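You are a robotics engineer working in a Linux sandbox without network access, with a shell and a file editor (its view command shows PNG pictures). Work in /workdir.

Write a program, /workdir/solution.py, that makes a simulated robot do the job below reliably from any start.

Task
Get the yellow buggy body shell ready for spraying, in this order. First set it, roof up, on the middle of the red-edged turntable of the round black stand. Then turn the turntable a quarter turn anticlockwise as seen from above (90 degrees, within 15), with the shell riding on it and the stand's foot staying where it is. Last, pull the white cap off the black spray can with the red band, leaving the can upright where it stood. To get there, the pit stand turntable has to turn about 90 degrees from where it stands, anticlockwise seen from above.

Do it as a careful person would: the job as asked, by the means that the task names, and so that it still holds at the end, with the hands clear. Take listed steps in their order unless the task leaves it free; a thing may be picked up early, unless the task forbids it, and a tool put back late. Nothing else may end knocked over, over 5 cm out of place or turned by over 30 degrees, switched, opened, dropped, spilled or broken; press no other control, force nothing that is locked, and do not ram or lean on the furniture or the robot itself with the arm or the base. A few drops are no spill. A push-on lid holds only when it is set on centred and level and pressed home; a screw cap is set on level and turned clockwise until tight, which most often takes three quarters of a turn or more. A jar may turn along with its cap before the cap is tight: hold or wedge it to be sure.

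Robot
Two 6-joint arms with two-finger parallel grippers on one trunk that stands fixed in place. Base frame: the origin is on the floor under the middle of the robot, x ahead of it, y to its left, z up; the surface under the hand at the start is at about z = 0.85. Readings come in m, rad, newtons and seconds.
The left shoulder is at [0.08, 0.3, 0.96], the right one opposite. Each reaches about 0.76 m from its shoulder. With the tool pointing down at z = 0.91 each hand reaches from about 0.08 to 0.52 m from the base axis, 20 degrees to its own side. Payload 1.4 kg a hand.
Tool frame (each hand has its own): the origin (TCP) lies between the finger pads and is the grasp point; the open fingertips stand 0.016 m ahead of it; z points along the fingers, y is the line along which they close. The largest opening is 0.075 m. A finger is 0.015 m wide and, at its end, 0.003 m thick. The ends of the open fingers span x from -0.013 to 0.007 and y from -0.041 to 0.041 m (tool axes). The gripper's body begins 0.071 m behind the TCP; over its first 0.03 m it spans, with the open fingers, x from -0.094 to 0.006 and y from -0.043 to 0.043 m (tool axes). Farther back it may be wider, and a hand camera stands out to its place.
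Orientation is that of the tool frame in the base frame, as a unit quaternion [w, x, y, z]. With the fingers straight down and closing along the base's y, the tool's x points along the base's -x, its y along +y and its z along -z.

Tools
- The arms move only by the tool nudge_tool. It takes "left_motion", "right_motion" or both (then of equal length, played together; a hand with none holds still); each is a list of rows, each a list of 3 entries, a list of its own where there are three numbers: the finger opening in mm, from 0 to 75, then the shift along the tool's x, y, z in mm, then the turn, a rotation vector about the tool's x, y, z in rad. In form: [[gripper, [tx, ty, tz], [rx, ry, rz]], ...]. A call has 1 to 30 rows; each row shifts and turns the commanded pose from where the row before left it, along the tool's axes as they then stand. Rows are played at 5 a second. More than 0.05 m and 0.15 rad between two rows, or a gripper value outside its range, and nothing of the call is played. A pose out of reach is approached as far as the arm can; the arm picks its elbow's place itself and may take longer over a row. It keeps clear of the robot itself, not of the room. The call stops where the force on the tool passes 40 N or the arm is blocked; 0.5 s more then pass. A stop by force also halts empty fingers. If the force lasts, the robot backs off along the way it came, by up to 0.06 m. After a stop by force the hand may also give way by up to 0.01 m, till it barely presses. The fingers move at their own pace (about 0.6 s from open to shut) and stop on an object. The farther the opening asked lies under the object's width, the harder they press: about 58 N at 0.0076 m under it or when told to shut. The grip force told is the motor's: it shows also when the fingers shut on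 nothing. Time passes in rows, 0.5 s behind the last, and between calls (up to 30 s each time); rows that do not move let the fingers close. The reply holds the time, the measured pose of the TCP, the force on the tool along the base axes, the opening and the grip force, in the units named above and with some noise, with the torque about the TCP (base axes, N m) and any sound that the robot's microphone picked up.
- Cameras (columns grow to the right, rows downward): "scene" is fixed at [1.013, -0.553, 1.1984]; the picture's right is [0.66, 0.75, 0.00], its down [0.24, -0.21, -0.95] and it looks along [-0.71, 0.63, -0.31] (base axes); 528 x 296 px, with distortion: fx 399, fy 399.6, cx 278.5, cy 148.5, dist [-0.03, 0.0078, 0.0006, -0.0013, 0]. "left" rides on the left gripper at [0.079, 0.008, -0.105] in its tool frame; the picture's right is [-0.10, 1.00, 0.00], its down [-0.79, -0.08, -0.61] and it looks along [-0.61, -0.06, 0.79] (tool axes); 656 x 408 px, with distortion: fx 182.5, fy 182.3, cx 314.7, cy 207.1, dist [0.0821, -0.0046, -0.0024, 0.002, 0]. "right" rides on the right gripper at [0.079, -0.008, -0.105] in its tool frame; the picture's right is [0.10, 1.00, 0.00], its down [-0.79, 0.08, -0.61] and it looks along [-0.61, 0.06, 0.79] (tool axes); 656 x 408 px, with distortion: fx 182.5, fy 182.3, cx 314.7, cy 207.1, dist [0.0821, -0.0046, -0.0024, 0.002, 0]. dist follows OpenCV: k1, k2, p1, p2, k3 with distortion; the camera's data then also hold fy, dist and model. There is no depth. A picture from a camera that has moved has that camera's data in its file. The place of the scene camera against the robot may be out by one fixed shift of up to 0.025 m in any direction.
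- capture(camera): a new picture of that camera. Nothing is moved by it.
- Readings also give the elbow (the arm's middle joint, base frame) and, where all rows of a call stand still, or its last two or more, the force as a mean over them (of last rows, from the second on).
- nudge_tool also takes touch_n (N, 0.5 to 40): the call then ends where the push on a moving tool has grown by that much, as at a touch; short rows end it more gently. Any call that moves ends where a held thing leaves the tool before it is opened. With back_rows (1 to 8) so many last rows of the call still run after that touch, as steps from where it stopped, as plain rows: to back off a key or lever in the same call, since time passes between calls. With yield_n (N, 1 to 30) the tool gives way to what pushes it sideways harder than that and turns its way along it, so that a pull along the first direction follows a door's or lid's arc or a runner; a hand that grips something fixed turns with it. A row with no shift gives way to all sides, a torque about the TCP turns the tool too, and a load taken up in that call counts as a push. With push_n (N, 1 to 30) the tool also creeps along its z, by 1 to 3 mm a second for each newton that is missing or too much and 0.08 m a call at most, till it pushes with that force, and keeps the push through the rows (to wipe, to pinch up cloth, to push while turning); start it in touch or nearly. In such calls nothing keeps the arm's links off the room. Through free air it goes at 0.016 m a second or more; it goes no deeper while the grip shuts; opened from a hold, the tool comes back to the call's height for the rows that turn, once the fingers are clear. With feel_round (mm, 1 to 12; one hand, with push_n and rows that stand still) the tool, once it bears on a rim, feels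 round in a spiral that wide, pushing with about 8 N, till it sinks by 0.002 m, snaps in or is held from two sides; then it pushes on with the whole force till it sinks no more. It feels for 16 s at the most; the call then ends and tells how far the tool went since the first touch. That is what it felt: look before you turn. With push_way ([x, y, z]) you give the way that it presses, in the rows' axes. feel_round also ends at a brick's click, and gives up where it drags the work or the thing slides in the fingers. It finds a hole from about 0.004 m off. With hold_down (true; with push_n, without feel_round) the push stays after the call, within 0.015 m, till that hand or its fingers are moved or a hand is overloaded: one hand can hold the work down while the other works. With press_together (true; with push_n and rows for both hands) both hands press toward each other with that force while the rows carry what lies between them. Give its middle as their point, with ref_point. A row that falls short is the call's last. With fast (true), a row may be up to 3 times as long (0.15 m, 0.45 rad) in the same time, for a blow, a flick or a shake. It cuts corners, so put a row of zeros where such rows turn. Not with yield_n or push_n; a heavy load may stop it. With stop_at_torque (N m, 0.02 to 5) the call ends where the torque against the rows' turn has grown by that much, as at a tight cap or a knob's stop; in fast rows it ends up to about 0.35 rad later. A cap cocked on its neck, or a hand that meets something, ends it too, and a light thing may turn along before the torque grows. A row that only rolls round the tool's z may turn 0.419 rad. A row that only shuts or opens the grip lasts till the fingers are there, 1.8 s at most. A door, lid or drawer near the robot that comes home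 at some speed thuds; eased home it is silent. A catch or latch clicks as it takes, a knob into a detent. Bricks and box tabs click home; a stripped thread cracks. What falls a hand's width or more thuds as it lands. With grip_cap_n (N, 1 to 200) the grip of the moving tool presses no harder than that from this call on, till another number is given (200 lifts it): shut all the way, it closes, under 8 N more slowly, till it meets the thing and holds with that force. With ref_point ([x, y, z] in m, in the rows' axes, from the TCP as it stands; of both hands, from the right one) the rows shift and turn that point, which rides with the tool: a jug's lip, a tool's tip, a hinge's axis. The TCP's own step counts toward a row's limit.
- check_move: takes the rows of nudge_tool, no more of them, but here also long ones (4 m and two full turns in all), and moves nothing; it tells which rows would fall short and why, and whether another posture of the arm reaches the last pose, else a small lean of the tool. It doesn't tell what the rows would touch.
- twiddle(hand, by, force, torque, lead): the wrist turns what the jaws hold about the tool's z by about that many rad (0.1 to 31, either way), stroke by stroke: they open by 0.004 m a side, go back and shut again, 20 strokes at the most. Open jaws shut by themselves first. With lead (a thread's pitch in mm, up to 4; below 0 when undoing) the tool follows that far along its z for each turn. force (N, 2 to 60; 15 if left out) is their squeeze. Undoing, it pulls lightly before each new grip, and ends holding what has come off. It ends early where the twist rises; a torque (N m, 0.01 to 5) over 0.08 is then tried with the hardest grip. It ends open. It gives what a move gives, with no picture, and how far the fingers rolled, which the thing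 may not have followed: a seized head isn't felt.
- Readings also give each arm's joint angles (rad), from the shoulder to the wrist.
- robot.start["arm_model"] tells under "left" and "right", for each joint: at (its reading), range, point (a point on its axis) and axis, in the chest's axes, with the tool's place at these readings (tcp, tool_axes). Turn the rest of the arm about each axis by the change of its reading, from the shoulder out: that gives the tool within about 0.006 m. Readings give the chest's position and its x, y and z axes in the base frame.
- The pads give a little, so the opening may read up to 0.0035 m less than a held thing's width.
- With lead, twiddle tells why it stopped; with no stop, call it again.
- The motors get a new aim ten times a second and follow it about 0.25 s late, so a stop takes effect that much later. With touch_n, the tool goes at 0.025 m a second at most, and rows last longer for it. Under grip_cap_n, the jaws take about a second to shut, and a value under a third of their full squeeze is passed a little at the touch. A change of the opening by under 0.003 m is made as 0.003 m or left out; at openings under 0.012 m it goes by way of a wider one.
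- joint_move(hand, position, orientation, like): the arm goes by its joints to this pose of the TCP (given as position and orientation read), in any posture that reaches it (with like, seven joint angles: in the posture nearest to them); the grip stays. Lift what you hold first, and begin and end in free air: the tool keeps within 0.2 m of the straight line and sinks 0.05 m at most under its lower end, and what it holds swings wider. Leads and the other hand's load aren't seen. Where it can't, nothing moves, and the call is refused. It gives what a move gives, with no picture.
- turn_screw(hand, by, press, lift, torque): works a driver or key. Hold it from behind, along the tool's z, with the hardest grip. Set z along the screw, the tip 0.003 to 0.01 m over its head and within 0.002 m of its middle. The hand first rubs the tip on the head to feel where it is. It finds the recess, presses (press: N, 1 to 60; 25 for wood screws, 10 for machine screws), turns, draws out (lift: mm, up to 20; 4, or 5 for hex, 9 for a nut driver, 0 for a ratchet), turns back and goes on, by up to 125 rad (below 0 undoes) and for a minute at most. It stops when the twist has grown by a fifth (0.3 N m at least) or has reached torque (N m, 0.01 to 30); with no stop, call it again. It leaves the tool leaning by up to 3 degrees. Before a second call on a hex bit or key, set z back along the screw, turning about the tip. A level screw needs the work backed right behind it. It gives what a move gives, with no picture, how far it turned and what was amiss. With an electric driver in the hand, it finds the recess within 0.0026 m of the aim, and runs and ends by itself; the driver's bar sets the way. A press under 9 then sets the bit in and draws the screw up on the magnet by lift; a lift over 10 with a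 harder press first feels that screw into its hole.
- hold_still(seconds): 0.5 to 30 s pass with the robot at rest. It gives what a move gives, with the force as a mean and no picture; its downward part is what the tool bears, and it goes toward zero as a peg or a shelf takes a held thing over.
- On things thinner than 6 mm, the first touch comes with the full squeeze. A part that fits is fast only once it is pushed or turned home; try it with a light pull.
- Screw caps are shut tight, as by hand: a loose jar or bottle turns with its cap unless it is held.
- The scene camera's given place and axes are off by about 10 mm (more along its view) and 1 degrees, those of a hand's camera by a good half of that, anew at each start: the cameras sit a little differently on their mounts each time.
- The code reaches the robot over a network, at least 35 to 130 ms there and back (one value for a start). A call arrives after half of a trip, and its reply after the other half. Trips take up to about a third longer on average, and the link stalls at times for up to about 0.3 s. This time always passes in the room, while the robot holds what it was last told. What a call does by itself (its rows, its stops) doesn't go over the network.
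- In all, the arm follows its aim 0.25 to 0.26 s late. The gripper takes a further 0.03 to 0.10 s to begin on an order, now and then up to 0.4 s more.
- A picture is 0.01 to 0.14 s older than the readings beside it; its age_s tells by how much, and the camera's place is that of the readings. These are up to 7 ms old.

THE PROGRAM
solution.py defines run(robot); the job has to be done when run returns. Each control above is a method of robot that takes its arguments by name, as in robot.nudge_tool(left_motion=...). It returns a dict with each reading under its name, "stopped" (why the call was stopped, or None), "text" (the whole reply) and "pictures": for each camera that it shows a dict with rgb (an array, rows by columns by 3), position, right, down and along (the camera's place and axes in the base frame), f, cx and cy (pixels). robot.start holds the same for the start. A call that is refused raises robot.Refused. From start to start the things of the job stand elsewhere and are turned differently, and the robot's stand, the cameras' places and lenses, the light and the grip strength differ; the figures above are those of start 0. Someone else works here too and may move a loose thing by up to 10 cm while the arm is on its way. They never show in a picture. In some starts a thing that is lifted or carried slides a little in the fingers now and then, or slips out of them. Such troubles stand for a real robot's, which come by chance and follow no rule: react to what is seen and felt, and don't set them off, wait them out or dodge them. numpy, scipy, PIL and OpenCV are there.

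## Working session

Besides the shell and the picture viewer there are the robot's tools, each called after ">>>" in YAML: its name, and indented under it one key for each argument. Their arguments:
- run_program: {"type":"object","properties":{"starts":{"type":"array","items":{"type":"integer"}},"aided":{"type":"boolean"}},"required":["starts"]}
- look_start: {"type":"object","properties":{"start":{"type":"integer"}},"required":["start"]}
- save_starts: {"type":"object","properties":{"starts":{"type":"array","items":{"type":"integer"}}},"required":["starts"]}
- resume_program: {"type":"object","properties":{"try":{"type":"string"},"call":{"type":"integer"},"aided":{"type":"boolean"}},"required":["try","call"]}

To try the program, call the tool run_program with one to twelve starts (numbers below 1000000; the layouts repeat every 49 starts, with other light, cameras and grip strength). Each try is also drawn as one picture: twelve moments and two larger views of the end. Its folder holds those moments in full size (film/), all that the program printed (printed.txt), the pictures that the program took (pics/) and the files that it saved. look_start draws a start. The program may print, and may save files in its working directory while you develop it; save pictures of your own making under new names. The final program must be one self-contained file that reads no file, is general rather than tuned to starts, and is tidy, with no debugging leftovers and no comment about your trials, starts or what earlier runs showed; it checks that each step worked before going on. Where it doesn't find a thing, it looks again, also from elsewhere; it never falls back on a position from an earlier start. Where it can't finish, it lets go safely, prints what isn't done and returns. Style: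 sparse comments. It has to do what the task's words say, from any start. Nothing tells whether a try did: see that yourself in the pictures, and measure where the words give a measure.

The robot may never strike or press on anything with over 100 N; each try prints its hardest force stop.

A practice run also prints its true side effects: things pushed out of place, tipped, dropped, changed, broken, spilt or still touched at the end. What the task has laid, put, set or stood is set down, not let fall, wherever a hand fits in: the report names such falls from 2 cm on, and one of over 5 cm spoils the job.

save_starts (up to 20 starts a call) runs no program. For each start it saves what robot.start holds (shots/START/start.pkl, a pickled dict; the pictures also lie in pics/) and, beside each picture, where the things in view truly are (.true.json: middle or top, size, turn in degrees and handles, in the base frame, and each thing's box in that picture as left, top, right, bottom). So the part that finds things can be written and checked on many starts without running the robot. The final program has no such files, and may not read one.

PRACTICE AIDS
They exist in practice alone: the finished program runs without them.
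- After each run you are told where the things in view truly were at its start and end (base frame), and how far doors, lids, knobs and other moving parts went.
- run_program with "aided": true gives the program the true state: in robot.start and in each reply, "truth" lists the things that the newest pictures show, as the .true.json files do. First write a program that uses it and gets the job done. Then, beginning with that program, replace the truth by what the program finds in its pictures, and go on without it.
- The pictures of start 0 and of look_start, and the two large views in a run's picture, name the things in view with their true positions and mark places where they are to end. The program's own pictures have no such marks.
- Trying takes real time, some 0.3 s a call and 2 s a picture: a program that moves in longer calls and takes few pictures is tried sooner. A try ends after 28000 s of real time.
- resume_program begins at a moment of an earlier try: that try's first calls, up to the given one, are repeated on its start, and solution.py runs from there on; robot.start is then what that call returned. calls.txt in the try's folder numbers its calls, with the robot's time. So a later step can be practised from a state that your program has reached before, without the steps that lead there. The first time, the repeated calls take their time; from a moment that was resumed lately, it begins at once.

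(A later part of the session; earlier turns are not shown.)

```bash
cd /workdir && sed -n 220,476p dev/job.py
```

```text
    # The shell

    def can_is_near(self):
        return across(self.things["can"], self.things["stand"]) < 0.21

    def measure_stand(self):
        near = self.can_is_near()
        sight = self.locate(self.right, "stand", beside=["can"] * int(near))
        if not self.glimpse_can(sight) and near:
            self.locate(self.right, "can", tilt=0.9)
        if self.unturned is None or not self.pushed and across(self.unturned, self.things["stand"]) > 0.02:
            self.unturned = self.things["stand"]

    def measure_load(self):
        """Measures the shell and, if it lies on the turntable, the stand in what the shell leaves bare of it."""
        sight = self.locate(self.right, "shell", beside=["stand"] * int(self.on_stand()))
        if not self.on_stand():
            self.ridden_from = np.inf
            return
        self.spot(sight, "stand")
        self.glimpse_can(sight)
        self.ridden_from = min(self.ridden_from, self.turned())
        say('OFFSET', (1000 * (inv(self.things["shell"]) @ self.things["stand"])[:2, 3]).round(1))
        dbg_offset(self)

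    def is_set(self, within):
        """Whether the shell lies on the middle of the turntable, and so that a finger gets at the turntable's edge."""
        S, P = self.things["shell"], self.things["stand"]
        centred = self.on_stand() and across(S @ frame(p=[-BALANCE, 0, 0]), P) < within
        return centred and turning_room(self.bench.changed(can=None), self.right, self.left, S, self.next_turn()) is not None

    def set_shell(self, within=WELL_SET):
        bench, right, left = self.bench, self.right, self.left
        for k in range(7):
            expected = self.on_stand()
            if not expected or self.unturned is None:
                self.measure_stand()
            self.measure_load()
            if self.is_set(within + 0.0006 * (k + bench.doubt)):
                return
            if expected and not self.on_stand():
                continue
            angle = self.next_turn()
            plan = plan_shell(bench, right, left, angle)
            if plan is None:
                dbg_dump(self)
                free = self.look_round(right, "shell", lambda: plan_shell(bench.changed(can=None), right, left, angle))
                if free is None:
                    break
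                plan = free if free[1] else plan_shell(bench, right, left, angle)
                if plan is None:
                    H, D = free[0]
                    self.clear_can(D, angle, right.balls(D @ H, OPEN))
                    continue
            carry, drag = plan
            say('plan', carry and (np.degrees([tilt_of(carry[0]), yaw(carry[1])]).round()), drag and 'drag')
            if carry:
                self.carry_shell(*carry)
            else:
                self.drag_shell(drag)
        raise Failed("the shell could not be set on the middle of the turntable")

    def pinch_shell(self, G, force, deeper):
        """Comes down on the cabin and shuts the hand."""
        arm, S = self.right, self.things["shell"]
        over = lambda G, height: shifted(G, height * S[:3, 2])
        self.travel(arm, over(G, HOVER))
        F = self.follow_shell(self.look(arm), 0.4)
        dbg_spot(self, 'shell', F)
        if F is None:
            raise Failed("the shell is no longer where it was seen")
        if self.on_stand():
            self.things["stand"] = shifted(self.things["stand"], (F - S)[:3, 3])
        self.things["shell"], self.seat, G = F, None, F @ inv(S) @ G
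        arm.settle(over(G, HOVER * 0.8), within=0.002, tries=2)
        self.check(arm.push_on(over(G, 0.006), step=0.008))
        self.arrive(arm, G)
        # The cabin narrows toward its roof, where the fingers slide off.
        for depth in (deeper, deeper + 0.005):
            if depth > deeper:
                arm.fingers(70)
            arm.settle(over(G, -depth), within=0.001, tries=2)
            width = arm.fingers(0, rest=6, grip_cap_n=force)
            st(arm, f'pinched dz {1000 * (arm.pose() - G)[2, 3]:.1f}')
            if width > CABIN_WIDTH - 0.003:
                break
        if not 0.03 < width < 0.06:
            raise Failed("the fingers missed the cabin")
        H = inv(self.things["shell"]) @ arm.pose()
        askew = np.clip(wrap(2 * heading_of(H)) / 2, -ALIGNING, ALIGNING)
        self.things["shell"] = self.things["shell"] @ lying([*H[:2, 3], askew], 0) @ frame(p=[-H[0, 3], 0, 0])
        self.loads["right"] = ("shell", inv(arm.pose()) @ self.things["shell"], arm.pose())

    def release_shell(self):
        arm = self.right
        S = arm.pose() @ self.loads.pop("right")[1]
        self.things["shell"] = lying([*S[:2, 3], yaw(S)], TABLE + PAD_Z * (S[2, 3] > TABLE + PAD_Z / 2))
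        arm.fingers(75)
        self.check(arm.push_on(arm.reaching(raised(arm.pose(), HOVER)), step=0.01))

    def drag_shell(self, path):
        arm = self.right
        self.pinch_shell(path[0], DRAG_GRIP, 0.008)
        rise = min(arm.pose()[2, 3] - path[0][2, 3], 0)
        stopped = arm.push_on(*(raised(T, rise - 0.002) for T in path), step=0.008, turn=0.05)
        if not stopped:
            arm.settle(raised(path[-1], rise), within=0.003, tries=2)
        st(arm, 'dragged')
        self.release_shell()

    def skim_shell(self, path):
        """Carries the held shell through these poses just over the mat."""
        arm, width = self.right, self.right.opening()
        held = self.loads["right"][1]
        self.check(arm.push_on(raised(arm.pose(), SKIM_HEIGHT), *(T @ inv(held) for T in path), turn=0.12))
        self.loads["right"] = ("shell", held, raised(path[-1], -SKIM_HEIGHT) @ inv(held))
        st(arm, f'skimmed {1000 * (arm.pose() @ held)[2, 3] - 850:.1f}')
        if arm.opening() < width - 0.002:
            raise Failed("the shell slides in the fingers")

    def carry_shell(self, H, D):
        arm, G, P = self.right, self.things["shell"] @ H, self.things["stand"]
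        name, other = ("shell", "stand") if self.on_stand() else ("stand", "shell")
        # A shell that slips from high up, or while half over the turntable, may fall on its roof: it stays low and then comes lengthwise.
        over = raised(D, CARRY_HEIGHT)
        beside = run_up(self.bench, arm, H, over) if self.things["shell"][2, 3] == TABLE else None
        low = [] if beside is None else low_way(self.bench, arm, H, beside)
        passes = [G, raised(G, 0.07), D @ H, raised(D @ H, 0.07), (over if beside is None else beside) @ H] + [T @ H for T in low[::5]]
        busy = [arm.balls(T, OPEN) for T in passes]
        self.align_left(name, heading_of(D @ H) - QUARTER, beside=[other], busy=busy, shell=raised(D, 0.015))
        self.pinch_shell(G, SHELL_GRIP, 0.002)
        if low:
            self.skim_shell(low)
        G, held = arm.pose(), self.loads["right"][1]
        top = raised(G, TABLE + PAD_Z + CARRY_HEIGHT - apply(G @ held, SHELL_RIM)[:, 2].min())
        inward = -rotz(arm.outward(G[:3, 3]))[:, 0]
        top = next((T for T in (shifted(top, d * inward) for d in (0, 0.015, 0.03, 0.05)) if arm.room(T) > 0.02), raised(G, HOVER))
        self.check(arm.push_on(raised(G, 0.02), top, step=0.012))
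        self.travel(arm, arm.reaching((over if beside is None else beside) @ inv(held)))
        dbg_drop(self, arm.pose(), arm.reaching(over @ inv(held)))
        self.check(arm.push_on(arm.reaching(over @ inv(held))))
        self.look(arm)
        G = self.line_up(self.things["stand"] @ inv(P) @ D)
        # The soft joints let the hand creep outward as it comes down.
        G = shifted(G, -0.0025 * rotz(heading_of(G))[:, 0])
        if arm.settle(arm.reaching(raised(G, 0.007)), within=0.001) > 0.005:
            self.park(self.left)
            self.arrive(arm, arm.reaching(raised(G, 0.007)))
        say('above', (1000 * (arm.pose() - G)[:3, 3]).round(1))
        G = arm.reaching(raised(G, -0.002))
        self.check(arm.push_on(G, step=0.003))
        self.arrive(arm, G, within=0.002, tries=1)
        say('down2', (1000 * (arm.pose() - G)[:3, 3]).round(1))
        self.release_shell()
        self.park(self.left)

    def line_up(self, D):
        """Brings the held shell over its place D while the left hand watches from the side; gives the pose that sets it down."""
        arm, P = self.right, self.things["stand"]
        _, held, home = self.loads["right"]
        for _ in range(3):
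            arm.settle(arm.reaching(raised(D @ inv(held), 0.015)), tries=2)
            sight, S = self.look(self.left), arm.pose() @ held
            sight.cover(hand_parts(arm.opening()), arm.pose())
            F, share = track_shell(sight, S, sigma=(0.01, 0.01, 0.003, 0.05, 0.05, 0.05))
            sight.cover(HULL + WING, F)
            Q, counts = fit_stand(sight, P)
            dbg_watch(self, S, F, Q, share, counts)
            if arm.opening() < 0.025 or share < 0.35:
                raise Failed("the shell is not seen in the hand")
            if counts[:, 0].sum() < max(10, 0.4 * counts[:, 1].sum()):
                raise Failed("the stand is no longer where it was seen")
            # A place across the line of sight is surer than one along it. Glare can mislead the fit, so the shell's ends have a vote.
            axes = rotz(np.arctan2(*(S - sight.pose)[1::-1, 3]))
            miss = (F - S - Q + P)[:3, 3] @ axes
            miss[1] += np.median([0, end_offset(sight, F, axes[:, 1]), -end_offset(sight, F, -axes[:, 1])])
            say('  miss', (miss * 1000).round(1))
            miss *= abs(miss) > [0.016, 0.004, np.inf]
            if not miss.any():
                break
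            held = held @ frame(p=axes @ miss @ D[:3, :3])
            self.loads["right"] = ("shell", held, home)
        return D @ inv(held)

    # The turntable

    def turned(self):
        return wrap(yaw(self.things["stand"]) - yaw(self.unturned))

    def next_turn(self):
        """How far to push the turntable now. If it has turned without the shell on it, it first goes back."""
        rest = (QUARTER if min(self.ridden_from, self.turned()) < np.radians(12) else 0) - self.turned()
        return 0 if np.radians(-11) < rest < np.radians(6.5) else rest - np.sign(rest) * COAST

    def turn_plate(self):
        bench, right, left = self.bench, self.right, self.left
        if bench.doubt:
            self.locate(right, "can", tilt=0.9)
            self.measure_load()
        for _ in range(6):
            if not self.is_set(STILL_SET):
                self.set_shell(WELL_SET if self.next_turn() else STILL_SET)
            angle = self.next_turn()
            say('TURNED', np.degrees(self.turned()).round(1), 'next', np.degrees(angle).round(1))
            if not angle:
                return
            plan = lambda arm: plan_push(bench, arm, self.things["stand"], self.things["shell"], angle)
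            free = bench.things_gap(sweep(self.things["shell"], self.things["stand"], angle), shell=None, stand=None) > 0.001
            (cost, path), (other_cost, _) = plan(right), plan(left)
            say('costs', cost, other_cost, free)
            if not free or min(cost, other_cost) > POOR_PUSH:
                dbg_dump(self)
                self.clear_can(self.things["shell"], angle)
            elif cost < min(other_cost + 12, POOR_PUSH):
                self.push_plate(right, path)
            else:
                self.park(right)
                self.align_left("shell", beside=["stand"])
                self.push_plate(left, plan(left)[1])
                self.park(left)
            self.measure_load()
        if not self.on_stand() or abs(self.turned() - QUARTER) > np.radians(12):
            raise Failed(f"the turntable stands at {np.degrees(self.turned()):.0f} degrees")

    def push_plate(self, arm, path):
        if path is None:
            raise Failed(f"the {arm.side} hand finds no way to turn the turntable")
        say('push', arm.side, np.degrees([tilt_of(path[0])] + [heading_of(T) for T in path]).round())
        arm.fingers(0, grip_cap_n=200)
        self.travel(arm, raised(path[0], HOVER + 0.01) if arm.room(raised(path[0], HOVER + 0.01)) > 0 else raised(path[0], HOVER))
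        S, P, sight = self.things["shell"], self.things["stand"], self.look(arm)
        turn = frame(rotz(wrap(np.arctan2(*(path[-2] - P)[1::-1, 3]) - np.arctan2(*(path[1] - P)[1::-1, 3]))))
        shown = track_shell(sight, S)[1] > 0.3
        sight.cover(HULL + WING, S)
        Q, counts = fit_stand(sight, P, (10, 7, 5, 3, 3))
        say('  hover', shown, counts.tolist(), (1000 * (Q - P)[:2, 3]).round(1))
        if counts[1, 0] >= 8 and across(Q, P) < 0.01:
            path = [shifted(T, (Q - P)[:3, 3] * [1, 1, 0]) for T in path]
        elif not shown:
            raise Failed("the stand is no longer where it was seen")
        self.pushed = True
        arm.settle(raised(path[0], 0.03), within=0.002, tries=2)
        self.check(arm.push_on(raised(path[0], 0.004), step=0.008))
        arm.settle(path[0], tries=2)
        for T in path[1:-1]:
            self.check(arm.push_on(T, step=0.004, turn=0.06))
            arm.settle(T, tries=1)
            dbg_push(self, arm, T)
        self.things["shell"], self.things["stand"] = P @ turn @ inv(P) @ S, P @ turn
        self.check(arm.push_on(path[-1], step=0.005))
        arm.settle(path[-1], within=0.003, tries=1)
        self.check(arm.push_on(raised(path[-1], HOVER), step=0.01))
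        self.travel(arm, raised(backed(path[-1], 0.07), 0.05))
        arm.fingers(75)

    # The can
```

```bash
cd /workdir && sed -n 683,752p dev/job.py; cat mk.sh; cat dev/dbg.py
```

```text
    # The whole

    def review(self):
        self.measure_load()
        if not self.is_set(STILL_SET + 0.001) or abs(self.turned() - QUARTER) > np.radians(13):
            self.turn_plate()

    def let_go(self):
        """Sets down what the hands hold and draws them back."""
        for arm in (self.right, self.left):
            name, _, home = self.loads.get(arm.side, (None,) * 3)
            holding = name is not None and arm.fingers(0, rest=4) > 0.025
            if name == "cap" and holding:
                self.put_cap()
            elif name == "shell":
                if holding:
                    self.travel(arm, raised(home, 0.025))
                    arm.settle(raised(home, 0.007), tries=3)
                    arm.settle(home, tries=2)
                self.release_shell()
            elif name == "can":
                height = self.feel_can()
                if holding:
                    arm.go(raised(arm.pose(), -height), step=0.004)
                self.withdraw(arm)
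            elif "can" in self.things and across(arm.pose(), self.things["can"]) < 0.05:
                self.withdraw(arm)
            else:
                if name is None and arm.opening() < 0.01:
                    arm.go(arm.reaching(raised(arm.pose(), HOVER)), step=0.01)
                self.loads.pop(arm.side, None)
                arm.fingers(75)

    def leave(self):
        self.let_go()
        if self.things:
            for arm in sorted((self.left, self.right), key=lambda arm: self.bench.whim()):
                self.park(arm)

    def attempt(self, step, tries=10):
        for failures in range(tries):
            self.bench.doubt = min(failures, 1)
            try:
                if failures:
                    self.leave()
                return step()
            except (Failed, self.robot.Refused) as trouble:
                say('TROUBLE', trouble)
                dbg_dump(self)
                if failures == tries - 1:
                    raise
                print(f"Trying again: {trouble}")


def run(robot):
    job = Job(robot)
    steps = [("the bench is not surveyed", job.survey), ("the shell is not set on the turntable", job.set_shell),
             ("the turntable is not turned", job.turn_plate), ("the cap is not off the can", job.pull_cap),
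             ("the can is not seen upright at its place", job.restore_can), ("the shell is not seen in place at the end", job.review)]
    try:
        while steps:
            say('=====', steps[0][0], job.right.latest['time_s'])
            job.attempt(steps[0][1])
            steps.pop(0)
    except (Failed, robot.Refused) as trouble:
        print(f"Not finished ({trouble}): " + "; ".join(text for text, _ in steps))
    try:
        job.attempt(job.leave, 3)
    except (Failed, robot.Refused) as trouble:
        print(f"The hands are not drawn back ({trouble})")
#!/bin/bash
cd /workdir
{ printf 'import re\nfrom copy import copy\nfrom functools import cached_property, partial\nfrom itertools import product, takewhile\nimport cv2\nfrom scipy.spatial.distance import cdist\nfrom scipy.ndimage import binary_fill_holes, gaussian_filter1d\nfrom scipy.spatial import cKDTree\n'; for f in kin cam weave edges hand body things arm bench plan dbg "$@"; do cat dev/$f.py; printf '\n\n'; done; } > solution.py
python3 -m py_compile solution.py
import pickle, time
np.set_printoptions(precision=4, suppress=True, linewidth=200)
_LOG = open('log.txt', 'w')
_SIGHTS, _TRUTH, PUSHLOG, _LAST = [], {}, False, [None]
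def say(*a):
    print(*a, file=_LOG); _LOG.flush()
def st(A, tag=''):
    say(tag, A.side, 't', A.latest['time_s'], 'p', A.pose()[:3, 3], 'lead', ((A.command[:3, 3] - A.reading()[:3, 3]) * 1000).round(1), 'F', A.force(), 'op', A.opening(), A.latest['stopped'] or '')
def _note_truth(r):
    for a in r.get('truth', []): _TRUTH[a['name']] = a
def _look(self, calibrate=False):
    r = self.robot.capture(camera=self.side); _note_truth(r)
    s = self.sight(View(r['pictures'][self.side]), calibrate)
    import re
    _SIGHTS.append(dict(side=self.side, pose=s.pose, levelled=s.levelled, mount=self.mount, opening=self.opening(), reading=self.reading(), truth=dict(_TRUTH), t=self.latest['time_s']))
    pickle.dump(_SIGHTS, open('sights.pkl', 'wb')); _LOG.write(f'#{len(_SIGHTS) - 1} ')
    _LAST[0] = s
    return s
Arm.look = _look
def _tr(name):
    if name == 'shell' and 'buggy body shell' in _TRUTH:
        t = _TRUTH['buggy body shell']; return np.array(t['centre']), t['yaw'] - 90, t['tilt']
    if name == 'stand' and 'pit stand turntable' in _TRUTH:
        t = _TRUTH['pit stand turntable']; return np.array(t['centre']), t['now'], 0
    if name == 'can' and 'red spray paint can' in _TRUTH:
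        t = _TRUTH['red spray paint can']; return np.array(t['centre']), 0, t['tilt']
def dbg_spot(job, name, T):
    t = _tr(name)
    if T is None: say('  spot', name, 'MISS')
    else: say('  spot', name, T[:3, 3].round(4), round(np.degrees(yaw(T)), 1), '' if t is None else f'| err {(1000 * (T[:2, 3] - t[0][:2])).round(1)} {np.degrees(wrap(yaw(T) - np.radians(t[1]))):.1f} tilt {t[2]}')
def _aided(job): return 'truth' in job.robot.start
def dbg_watch(job, S, F, Q, share, counts):
    P = job.things['stand']; D = inv(S) @ shifted(F, (P - Q)[:3, 3] * [1, 1, 0]); t, u = _tr('shell'), _tr('stand')
    true = '' if t is None else f'| true {(1000 * (apply(inv(S), t[0] + (P[:3, 3] - u[0]) * [1, 1, 0]) - [0, 0, .022])).round(1)} tilt {t[2]} yaw {np.degrees(wrap(np.radians(t[1]) - yaw(S))):.1f}'
    say('  watch op', job.right.opening(), 'share', round(share, 2), counts.tolist(), 'stand', (1000 * (Q - P)[:2, 3]).round(1), 'miss', (1000 * D[:3, 3]).round(1), np.degrees(rotvec(D[:3, :3])).round(1), true)
def dbg_offset(job):
    a, b = _tr('shell'), _tr('stand')
    if a and b: say('TRUE OFFSET', (1000 * rotz(-np.radians(a[1])) @ (b[0] - a[0]))[:2].round(1), 'rel', round((a[1] - b[1]) % 180), 'tilt', a[2])
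def dbg_push(job, arm, T):
    say('  push err', (1000 * (arm.pose() - T)[:3, 3]).round(1), 'F', arm.force(), 'finger at', np.degrees(np.arctan2(*(T - job.things['stand'])[1::-1, 3])).round(1))
    if _aided(job) and PUSHLOG: _note_truth(job.robot.capture(camera='scene')); say('      plate', _tr('stand')[:2])
def dbg_can(job):
    if _aided(job):
        _note_truth(job.robot.capture(camera='scene'))
        say('  truth', [(_TRUTH[n]['centre'], _TRUTH[n]['tilt']) for n in ('red spray paint can', 'lid') if n in _TRUTH])
_DUMPS = [0]
def dbg_dump(job):
    _DUMPS[0] += 1; say('DUMP', _DUMPS[0])
    z = {a.side: {k: a.__dict__[k] for k in ('offsets', 'shift', 'clues', 'spread', 'mount', 'command')} for a in (job.left, job.right)}
    z.update(bench={k: job.bench.__dict__[k] for k in ('things', 'eyes', 'bare', 'left_end')}, latest={k: v for k, v in job.left.latest.items() if k != 'pictures'}, can_home=job.can_home)
    pickle.dump(z, open(f'dump_{_DUMPS[0]}.pkl', 'wb'))
_send = Arm.send
SENDLOG = False
def _logged_send(self, commands, *a, **k):
    r = _send(self, commands, *a, **k)
    notes = [l for l in self.latest['text'].split('\n') if not l.startswith(('time_s', 'left_', 'right_', 'chest', 'left joints', 'right joints', 'stops so far'))]
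    lag = apart(self.command, self.reading())
    if notes or SENDLOG or lag[0] > 0.04: say('   SEND', self.side, self.latest['time_s'], 'lead', ((self.command - self.reading())[:3, 3] * 1000).round(1), round(lag[1], 3), '|', ' / '.join(notes)[:300])
    return r
Arm.send = _logged_send
def dbg_drop(job, high, over): pass
def dbg_relook(job, C):
    sight = job.look(job.right)
    F = track_can(sight, C)
    axes = rotz(np.arctan2(*(C - sight.pose)[1::-1, 3]))
    say('  relook', None if F is None else ((1000 * (apply(F, UP * CAP_HOLD) - C[:3, 3]) @ axes)[:2].round(1), np.degrees(F[:3, 2] @ axes)[:2].round(1)))
```

```bash
cd /workdir && ./mk.sh job && echo built
```

```text
built
```

>>> run_program:
  starts: [3030,3024]
  aided: true

```text
start 3030: the program ran to its end; ended at 369 s after 228 calls; force stops 0; side effects: none; picture: runs/081_start3030/film.png
truly, at the start (base frame, m): buggy body shell middle [0.631, -0.315, 0.872], turned -149.0 degrees; pit stand top top [0.62, -0.1, 0.902], turned -90.0 degrees; pit stand turntable middle [0.62, -0.1, 0.897], turned to -0.0 degrees (shut 0.0, open 360.0); red spray paint can middle [0.584, 0.042, 0.939], turned -58.0 degrees; pit stand middle [0.62, -0.1, 0.871], turned -90.0 degrees; lid middle [0.584, 0.042, 1.023], turned -58.0 degrees; kitchen scale tare button middle [0.754, 0.135, 0.869], slid to -0.0 (shut 0.0, open 0.002); ribbed front wheel middle [0.788, -0.402, 0.877], turned -3.0 degrees; front suspension arm middle [0.786, -0.436, 0.875], turned to -0.1 degrees (shut -2.0, open 11.0); tie rod middle [0.802, -0.431, 0.877], slid to -0.0 (shut -0.007, open 0.007); pliers middle [0.738, -0.042, 0.858], turned -84.0 degrees; servo tester switch middle [0.822, -0.211, 0.868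], slid to 0.0 (shut 0.0, open 0.008); front suspension arm middle [0.788, -0.513, 0.875], turned to -0.1 degrees (shut -2.0, open 11.0); servo tester knob middle [0.839, -0.215, 0.872], turned to -0.0 degrees (shut -70.0, open 70.0)
truly, at the end (base frame, m): buggy body shell middle [0.629, -0.105, 0.924], turned 59.0 degrees; pit stand top top [0.62, -0.1, 0.902], turned 6.0 degrees; pit stand turntable middle [0.62, -0.1, 0.897], turned to 96.3 degrees (shut 0.0, open 360.0); red spray paint can middle [0.578, 0.046, 0.939], turned -60.0 degrees; lid middle [0.553, -0.224, 0.876], turned -94.0 degrees
truly, parts that move: pit stand turntable turns from 0 (shut) to 360 (open) degrees: -0 at the start, -0.3 to 96.3 on the way, 96.3 at the end; kitchen scale tare button slides from 0 (shut) to 2 (open) mm: -0 at the start, -0 to -0 on the way, -0 at the end; front suspension arm turns from -2 (shut) to 11 (open) degrees: -0.1 at the start, -0.1 to -0.1 on the way, -0.1 at the end; tie rod slides from -7 (shut) to 7 (open) mm: -0 at the start, -0 to -0 on the way, -0 at the end; servo tester switch slides from 0 (shut) to 8 (open) mm: 0 at the start, 0 to 0 on the way, 0 at the end; front suspension arm turns from -2 (shut) to 11 (open) degrees: -0.1 at the start, -0.1 to -0.1 on the way, -0.1 at the end; servo tester knob turns from -70 (shut) to 70 (open) degrees: -0 at the start, -0 to -0 on the way, -0 at the end; steering knuckle turns from -25 (shut) to 25 (open) degrees: -0 at the start, -0 to -0 on the way, -0 at the end
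Trying again: the shell is not seen in the hand

start 3024: the program ran to its end; ended at 319 s after 197 calls; force stops 0; side effects: none; picture: runs/081_start3024/film.png
truly, at the start (base frame, m): buggy body shell middle [0.639, -0.268, 0.872], turned 46.0 degrees; pit stand top top [0.62, -0.05, 0.902], turned -90.0 degrees; pit stand turntable middle [0.62, -0.05, 0.897], turned to -0.0 degrees (shut 0.0, open 360.0); red spray paint can middle [0.587, 0.081, 0.939], turned 157.0 degrees; lid middle [0.587, 0.081, 1.023], turned 157.0 degrees; pit stand middle [0.62, -0.05, 0.871], turned -90.0 degrees; kitchen scale tare button middle [0.754, 0.185, 0.869], slid to -0.0 (shut 0.0, open 0.002); ribbed front wheel middle [0.788, -0.352, 0.877], turned -3.0 degrees; front suspension arm middle [0.786, -0.386, 0.875], turned to -0.1 degrees (shut -2.0, open 11.0); tie rod middle [0.802, -0.381, 0.877], slid to -0.0 (shut -0.007, open 0.007); front suspension arm middle [0.788, -0.463, 0.875], turned to -0.1 degrees (shut -2.0, open 11.0); steering rack middle [0.802, -0.424, 0.87], slid to -0.0 (shut -0.007, open 0.007); steering bellcrank middle [0.814, -0.414, 0.872], turned to -0.0 degrees (shut -25.0, open 25.0); pliers middle [0.738, 0.008, 0.858], turned -84.0 degrees; ribbed front wheel middle [0.79, -0.5, 0.877], turned 0.0 degrees; servo tester switch middle [0.822, -0.161, 0.868], slid to 0.0 (shut 0.0, open 0.008)
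truly, at the end (base frame, m): buggy body shell middle [0.613, -0.04, 0.924], turned -134.0 degrees; pit stand top top [0.62, -0.05, 0.902], turned -4.0 degrees; pit stand turntable middle [0.62, -0.05, 0.897], turned to 86.0 degrees (shut 0.0, open 360.0); red spray paint can middle [0.584, 0.081, 0.939], turned 157.0 degrees; lid middle [0.538, -0.181, 0.876], turned 115.0 degrees
truly, parts that move: pit stand turntable turns from 0 (shut) to 360 (open) degrees: -0 at the start, -0 to 86 on the way, 86 at the end; kitchen scale tare button slides from 0 (shut) to 2 (open) mm: -0 at the start, -0 to -0 on the way, -0 at the end; front suspension arm turns from -2 (shut) to 11 (open) degrees: -0.1 at the start, -0.1 to -0.1 on the way, -0.1 at the end; tie rod slides from -7 (shut) to 7 (open) mm: -0 at the start, -0 to -0 on the way, -0 at the end; front suspension arm turns from -2 (shut) to 11 (open) degrees: -0.1 at the start, -0.1 to -0.1 on the way, -0.1 at the end; steering rack slides from -7 (shut) to 7 (open) mm: -0 at the start, -0 to -0 on the way, -0 at the end; steering bellcrank turns from -25 (shut) to 25 (open) degrees: -0 at the start, -0 to -0 on the way, -0 at the end; servo tester switch slides from 0 (shut) to 8 (open) mm: 0 at the start, 0 to 0 on the way, 0 at the end
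```

```bash
cd /workdir && cp final_v3.py solution.py && grep -n "spot stand\|TURNED\|=====\|TROUBLE\|push \(right\|left\)\|OFFSET" runs/081_start3030/log.txt | cut -c1-200 | head -60
```

```text
1:===== the bench is not surveyed 0.0
6:  spot stand [ 0.6177 -0.0956  0.85  ] 179.6 | err [-2.3  4.4] 179.6 tilt 0
14:===== the shell is not set on the turntable 29.9
16:  spot stand [ 0.6196 -0.0994  0.8491] -178.5 | err [-0.4  0.6] -178.5 tilt 0
23:  spot stand [ 0.6208 -0.0968  0.85  ] 179.8 | err [0.8 3.2] 179.8 tilt 0
33:TROUBLE the shell is not seen in the hand
38:  spot stand [ 0.6194 -0.0923  0.85  ] -178.5 | err [-0.6  7.7] -178.5 tilt 0
41:OFFSET [-17.7   3.4]
42:TRUE OFFSET [-18.9   3.4] rel 49 tilt 0
73:  spot stand [ 0.6191 -0.0975  0.85  ] -179.4 | err [-0.9  2.5] -179.4 tilt 0
76:OFFSET [-17.5   2.5]
77:TRUE OFFSET [-18.9   3.4] rel 49 tilt 0
94:  spot stand [ 0.6192 -0.0934  0.85  ] -179.4 | err [-0.8  6.6] -179.1 tilt 0
97:OFFSET [-10.    0.9]
98:TRUE OFFSET [-9.8  1.4] rel 53 tilt 0
99:===== the turntable is not turned 204.8
100:TURNED -0.8 next 86.8
102:push right [ 52. -25. -25. -25. -10.   5.  20.  35.  35.  35.]
116:  spot stand [ 0.6172 -0.0947  0.85  ] -82.7 | err [-2.8  5.3] -179.0 tilt 0
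118:OFFSET [-8.5  1.1]
119:TRUE OFFSET [-10.3  -0.3] rel 53 tilt 0
120:TURNED 95.8 next 0.0
121:===== the cap is not off the can 237.4
171:===== the can is not seen upright at its place 343.5
174:===== the shell is not seen in place at the end 352.9
178:  spot stand [ 0.6199 -0.0976  0.85  ] -84.1 | err [-0.1  2.4] 179.6 tilt 0
180:OFFSET [-10.7  -0.7]
181:TRUE OFFSET [-10.3  -0.3] rel 53 tilt 0
```

```bash
cd /workdir && for d in runs/07[0-9]_start* runs/06[5-9]_start*; do [ -f $d/log.txt ] && echo "$d $(grep TURNED $d/log.txt | sed 's/.*TURNED//' | tr '\n' '|')"; done | head -130
```

```text
runs/070_start2030  0.0 next 86.0| 89.1 next 0.0|
runs/071_start2033  2.1 next 83.9| 92.0 next 0.0|
runs/071_start2034  0.3 next 85.7| 88.8 next 0.0|
runs/071_start2035  -0.9 next 86.9| 85.6 next 0.0|
runs/071_start2036  1.0 next 85.0| 93.5 next 0.0|
runs/071_start2037  0.0 next 86.0| 88.8 next 0.0|
runs/071_start2038  -0.1 next 86.1| 85.5 next 0.0|
runs/071_start2039  0.0 next 86.0| 84.0 next 0.0|
runs/071_start2040  0.7 next 85.3| 86.4 next 0.0|
runs/071_start2041  -0.3 next 86.3| 95.1 next 0.0|
runs/071_start2042  2.3 next 83.7| 87.8 next 0.0|
runs/071_start2043  5.5 next 80.5| 88.7 next 0.0|
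runs/071_start2044  0.4 next 85.6| 88.2 next 0.0|
runs/072_start2045  1.4 next 84.6| 90.7 next 0.0|
runs/072_start2046  2.6 next 83.4| 94.4 next 0.0|
runs/072_start2047  0.1 next 85.9| 88.9 next 0.0|
runs/072_start2048  -0.3 next 86.3| 90.3 next -86.3| 1.4 next 84.6| 76.0 next 10.0| 76.2 next 9.8| 76.4 next 9.6|
runs/072_start2049  -0.3 next 86.3| 87.1 next 0.0|
runs/072_start2050  0.0 next 86.0| 91.9 next 0.0|
runs/072_start2051  -0.3 next 86.3| 90.8 next 0.0|
runs/072_start2052  0.0 next 86.0| 87.0 next 0.0|
runs/072_start2053  -1.5 next 87.5| 90.4 next 0.0|
runs/072_start2054  1.4 next 84.6| 91.4 next 0.0|
runs/072_start2055  1.2 next 84.8| 92.8 next 0.0|
runs/072_start2056  0.0 next 86.0| 43.0 next 43.0| 91.6 next 0.0|
runs/076_start2057  0.9 next 85.1| 91.1 next 0.0|
runs/076_start2064  0.0 next 86.0| 89.6 next 0.0| 91.1 next 0.0|
runs/076_start2065  0.0 next 86.0| 90.6 next 0.0|
runs/076_start2067  0.3 next 85.7| 90.3 next 0.0|
runs/076_start2071  -2.0 next 88.0| 87.8 next 0.0|
runs/076_start2075  -2.2 next 88.2| 93.0 next 0.0|
runs/076_start2083  0.0 next 86.0| 88.0 next 0.0|
runs/076_start2091  0.2 next 85.8| 95.8 next 0.0|
runs/076_start2094  0.9 next 85.1| 88.6 next 0.0|
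runs/076_start2097  -0.3 next 86.3| 88.1 next 0.0|
runs/076_start2103  0.0 next 86.0| 87.8 next 0.0|
runs/076_start2105  0.9 next 85.1| 90.5 next 0.0|
runs/079_start3001  0.8 next 85.2| 86.6 next 0.0|
runs/079_start3017  -0.5 next 86.5| 91.7 next 0.0|
runs/066_start2019  85.0 next -81.0| 0.0 next 86.0| 82.5 next 0.0|
runs/067_start2021  -3.2 next 89.2| 85.1 next 0.0|
runs/067_start2022  0.0 next 86.0| 88.2 next 0.0|
runs/067_start2023  1.5 next 84.5| 85.9 next 0.0|
runs/067_start2024  0.7 next 85.3| 85.3 next 0.0|
runs/067_start2025  0.6 next 85.4| 87.3 next 0.0|
runs/067_start2026  -1.3 next 87.3| 90.1 next 0.0|
runs/067_start2027  -0.1 next 86.1| 88.0 next 0.0|
runs/067_start2028  0.1 next 85.9| 93.6 next 0.0|
runs/067_start2029  0.6 next 85.4| 0.2 next 85.8| 1.2 next 84.8| 2.2 next 83.8| 3.1 next 82.9| 2.9 next 83.1| 3.4 next 82.6| 3.6 next 82.4| 3.4 next 82.6| 3.2 next 82.8|
runs/067_start2030 
runs/067_start2031  0.0 next 86.0| 86.5 next 0.0|
runs/067_start2032  0.0 next 86.0| 92.7 next 0.0|
runs/069_start2030 
```

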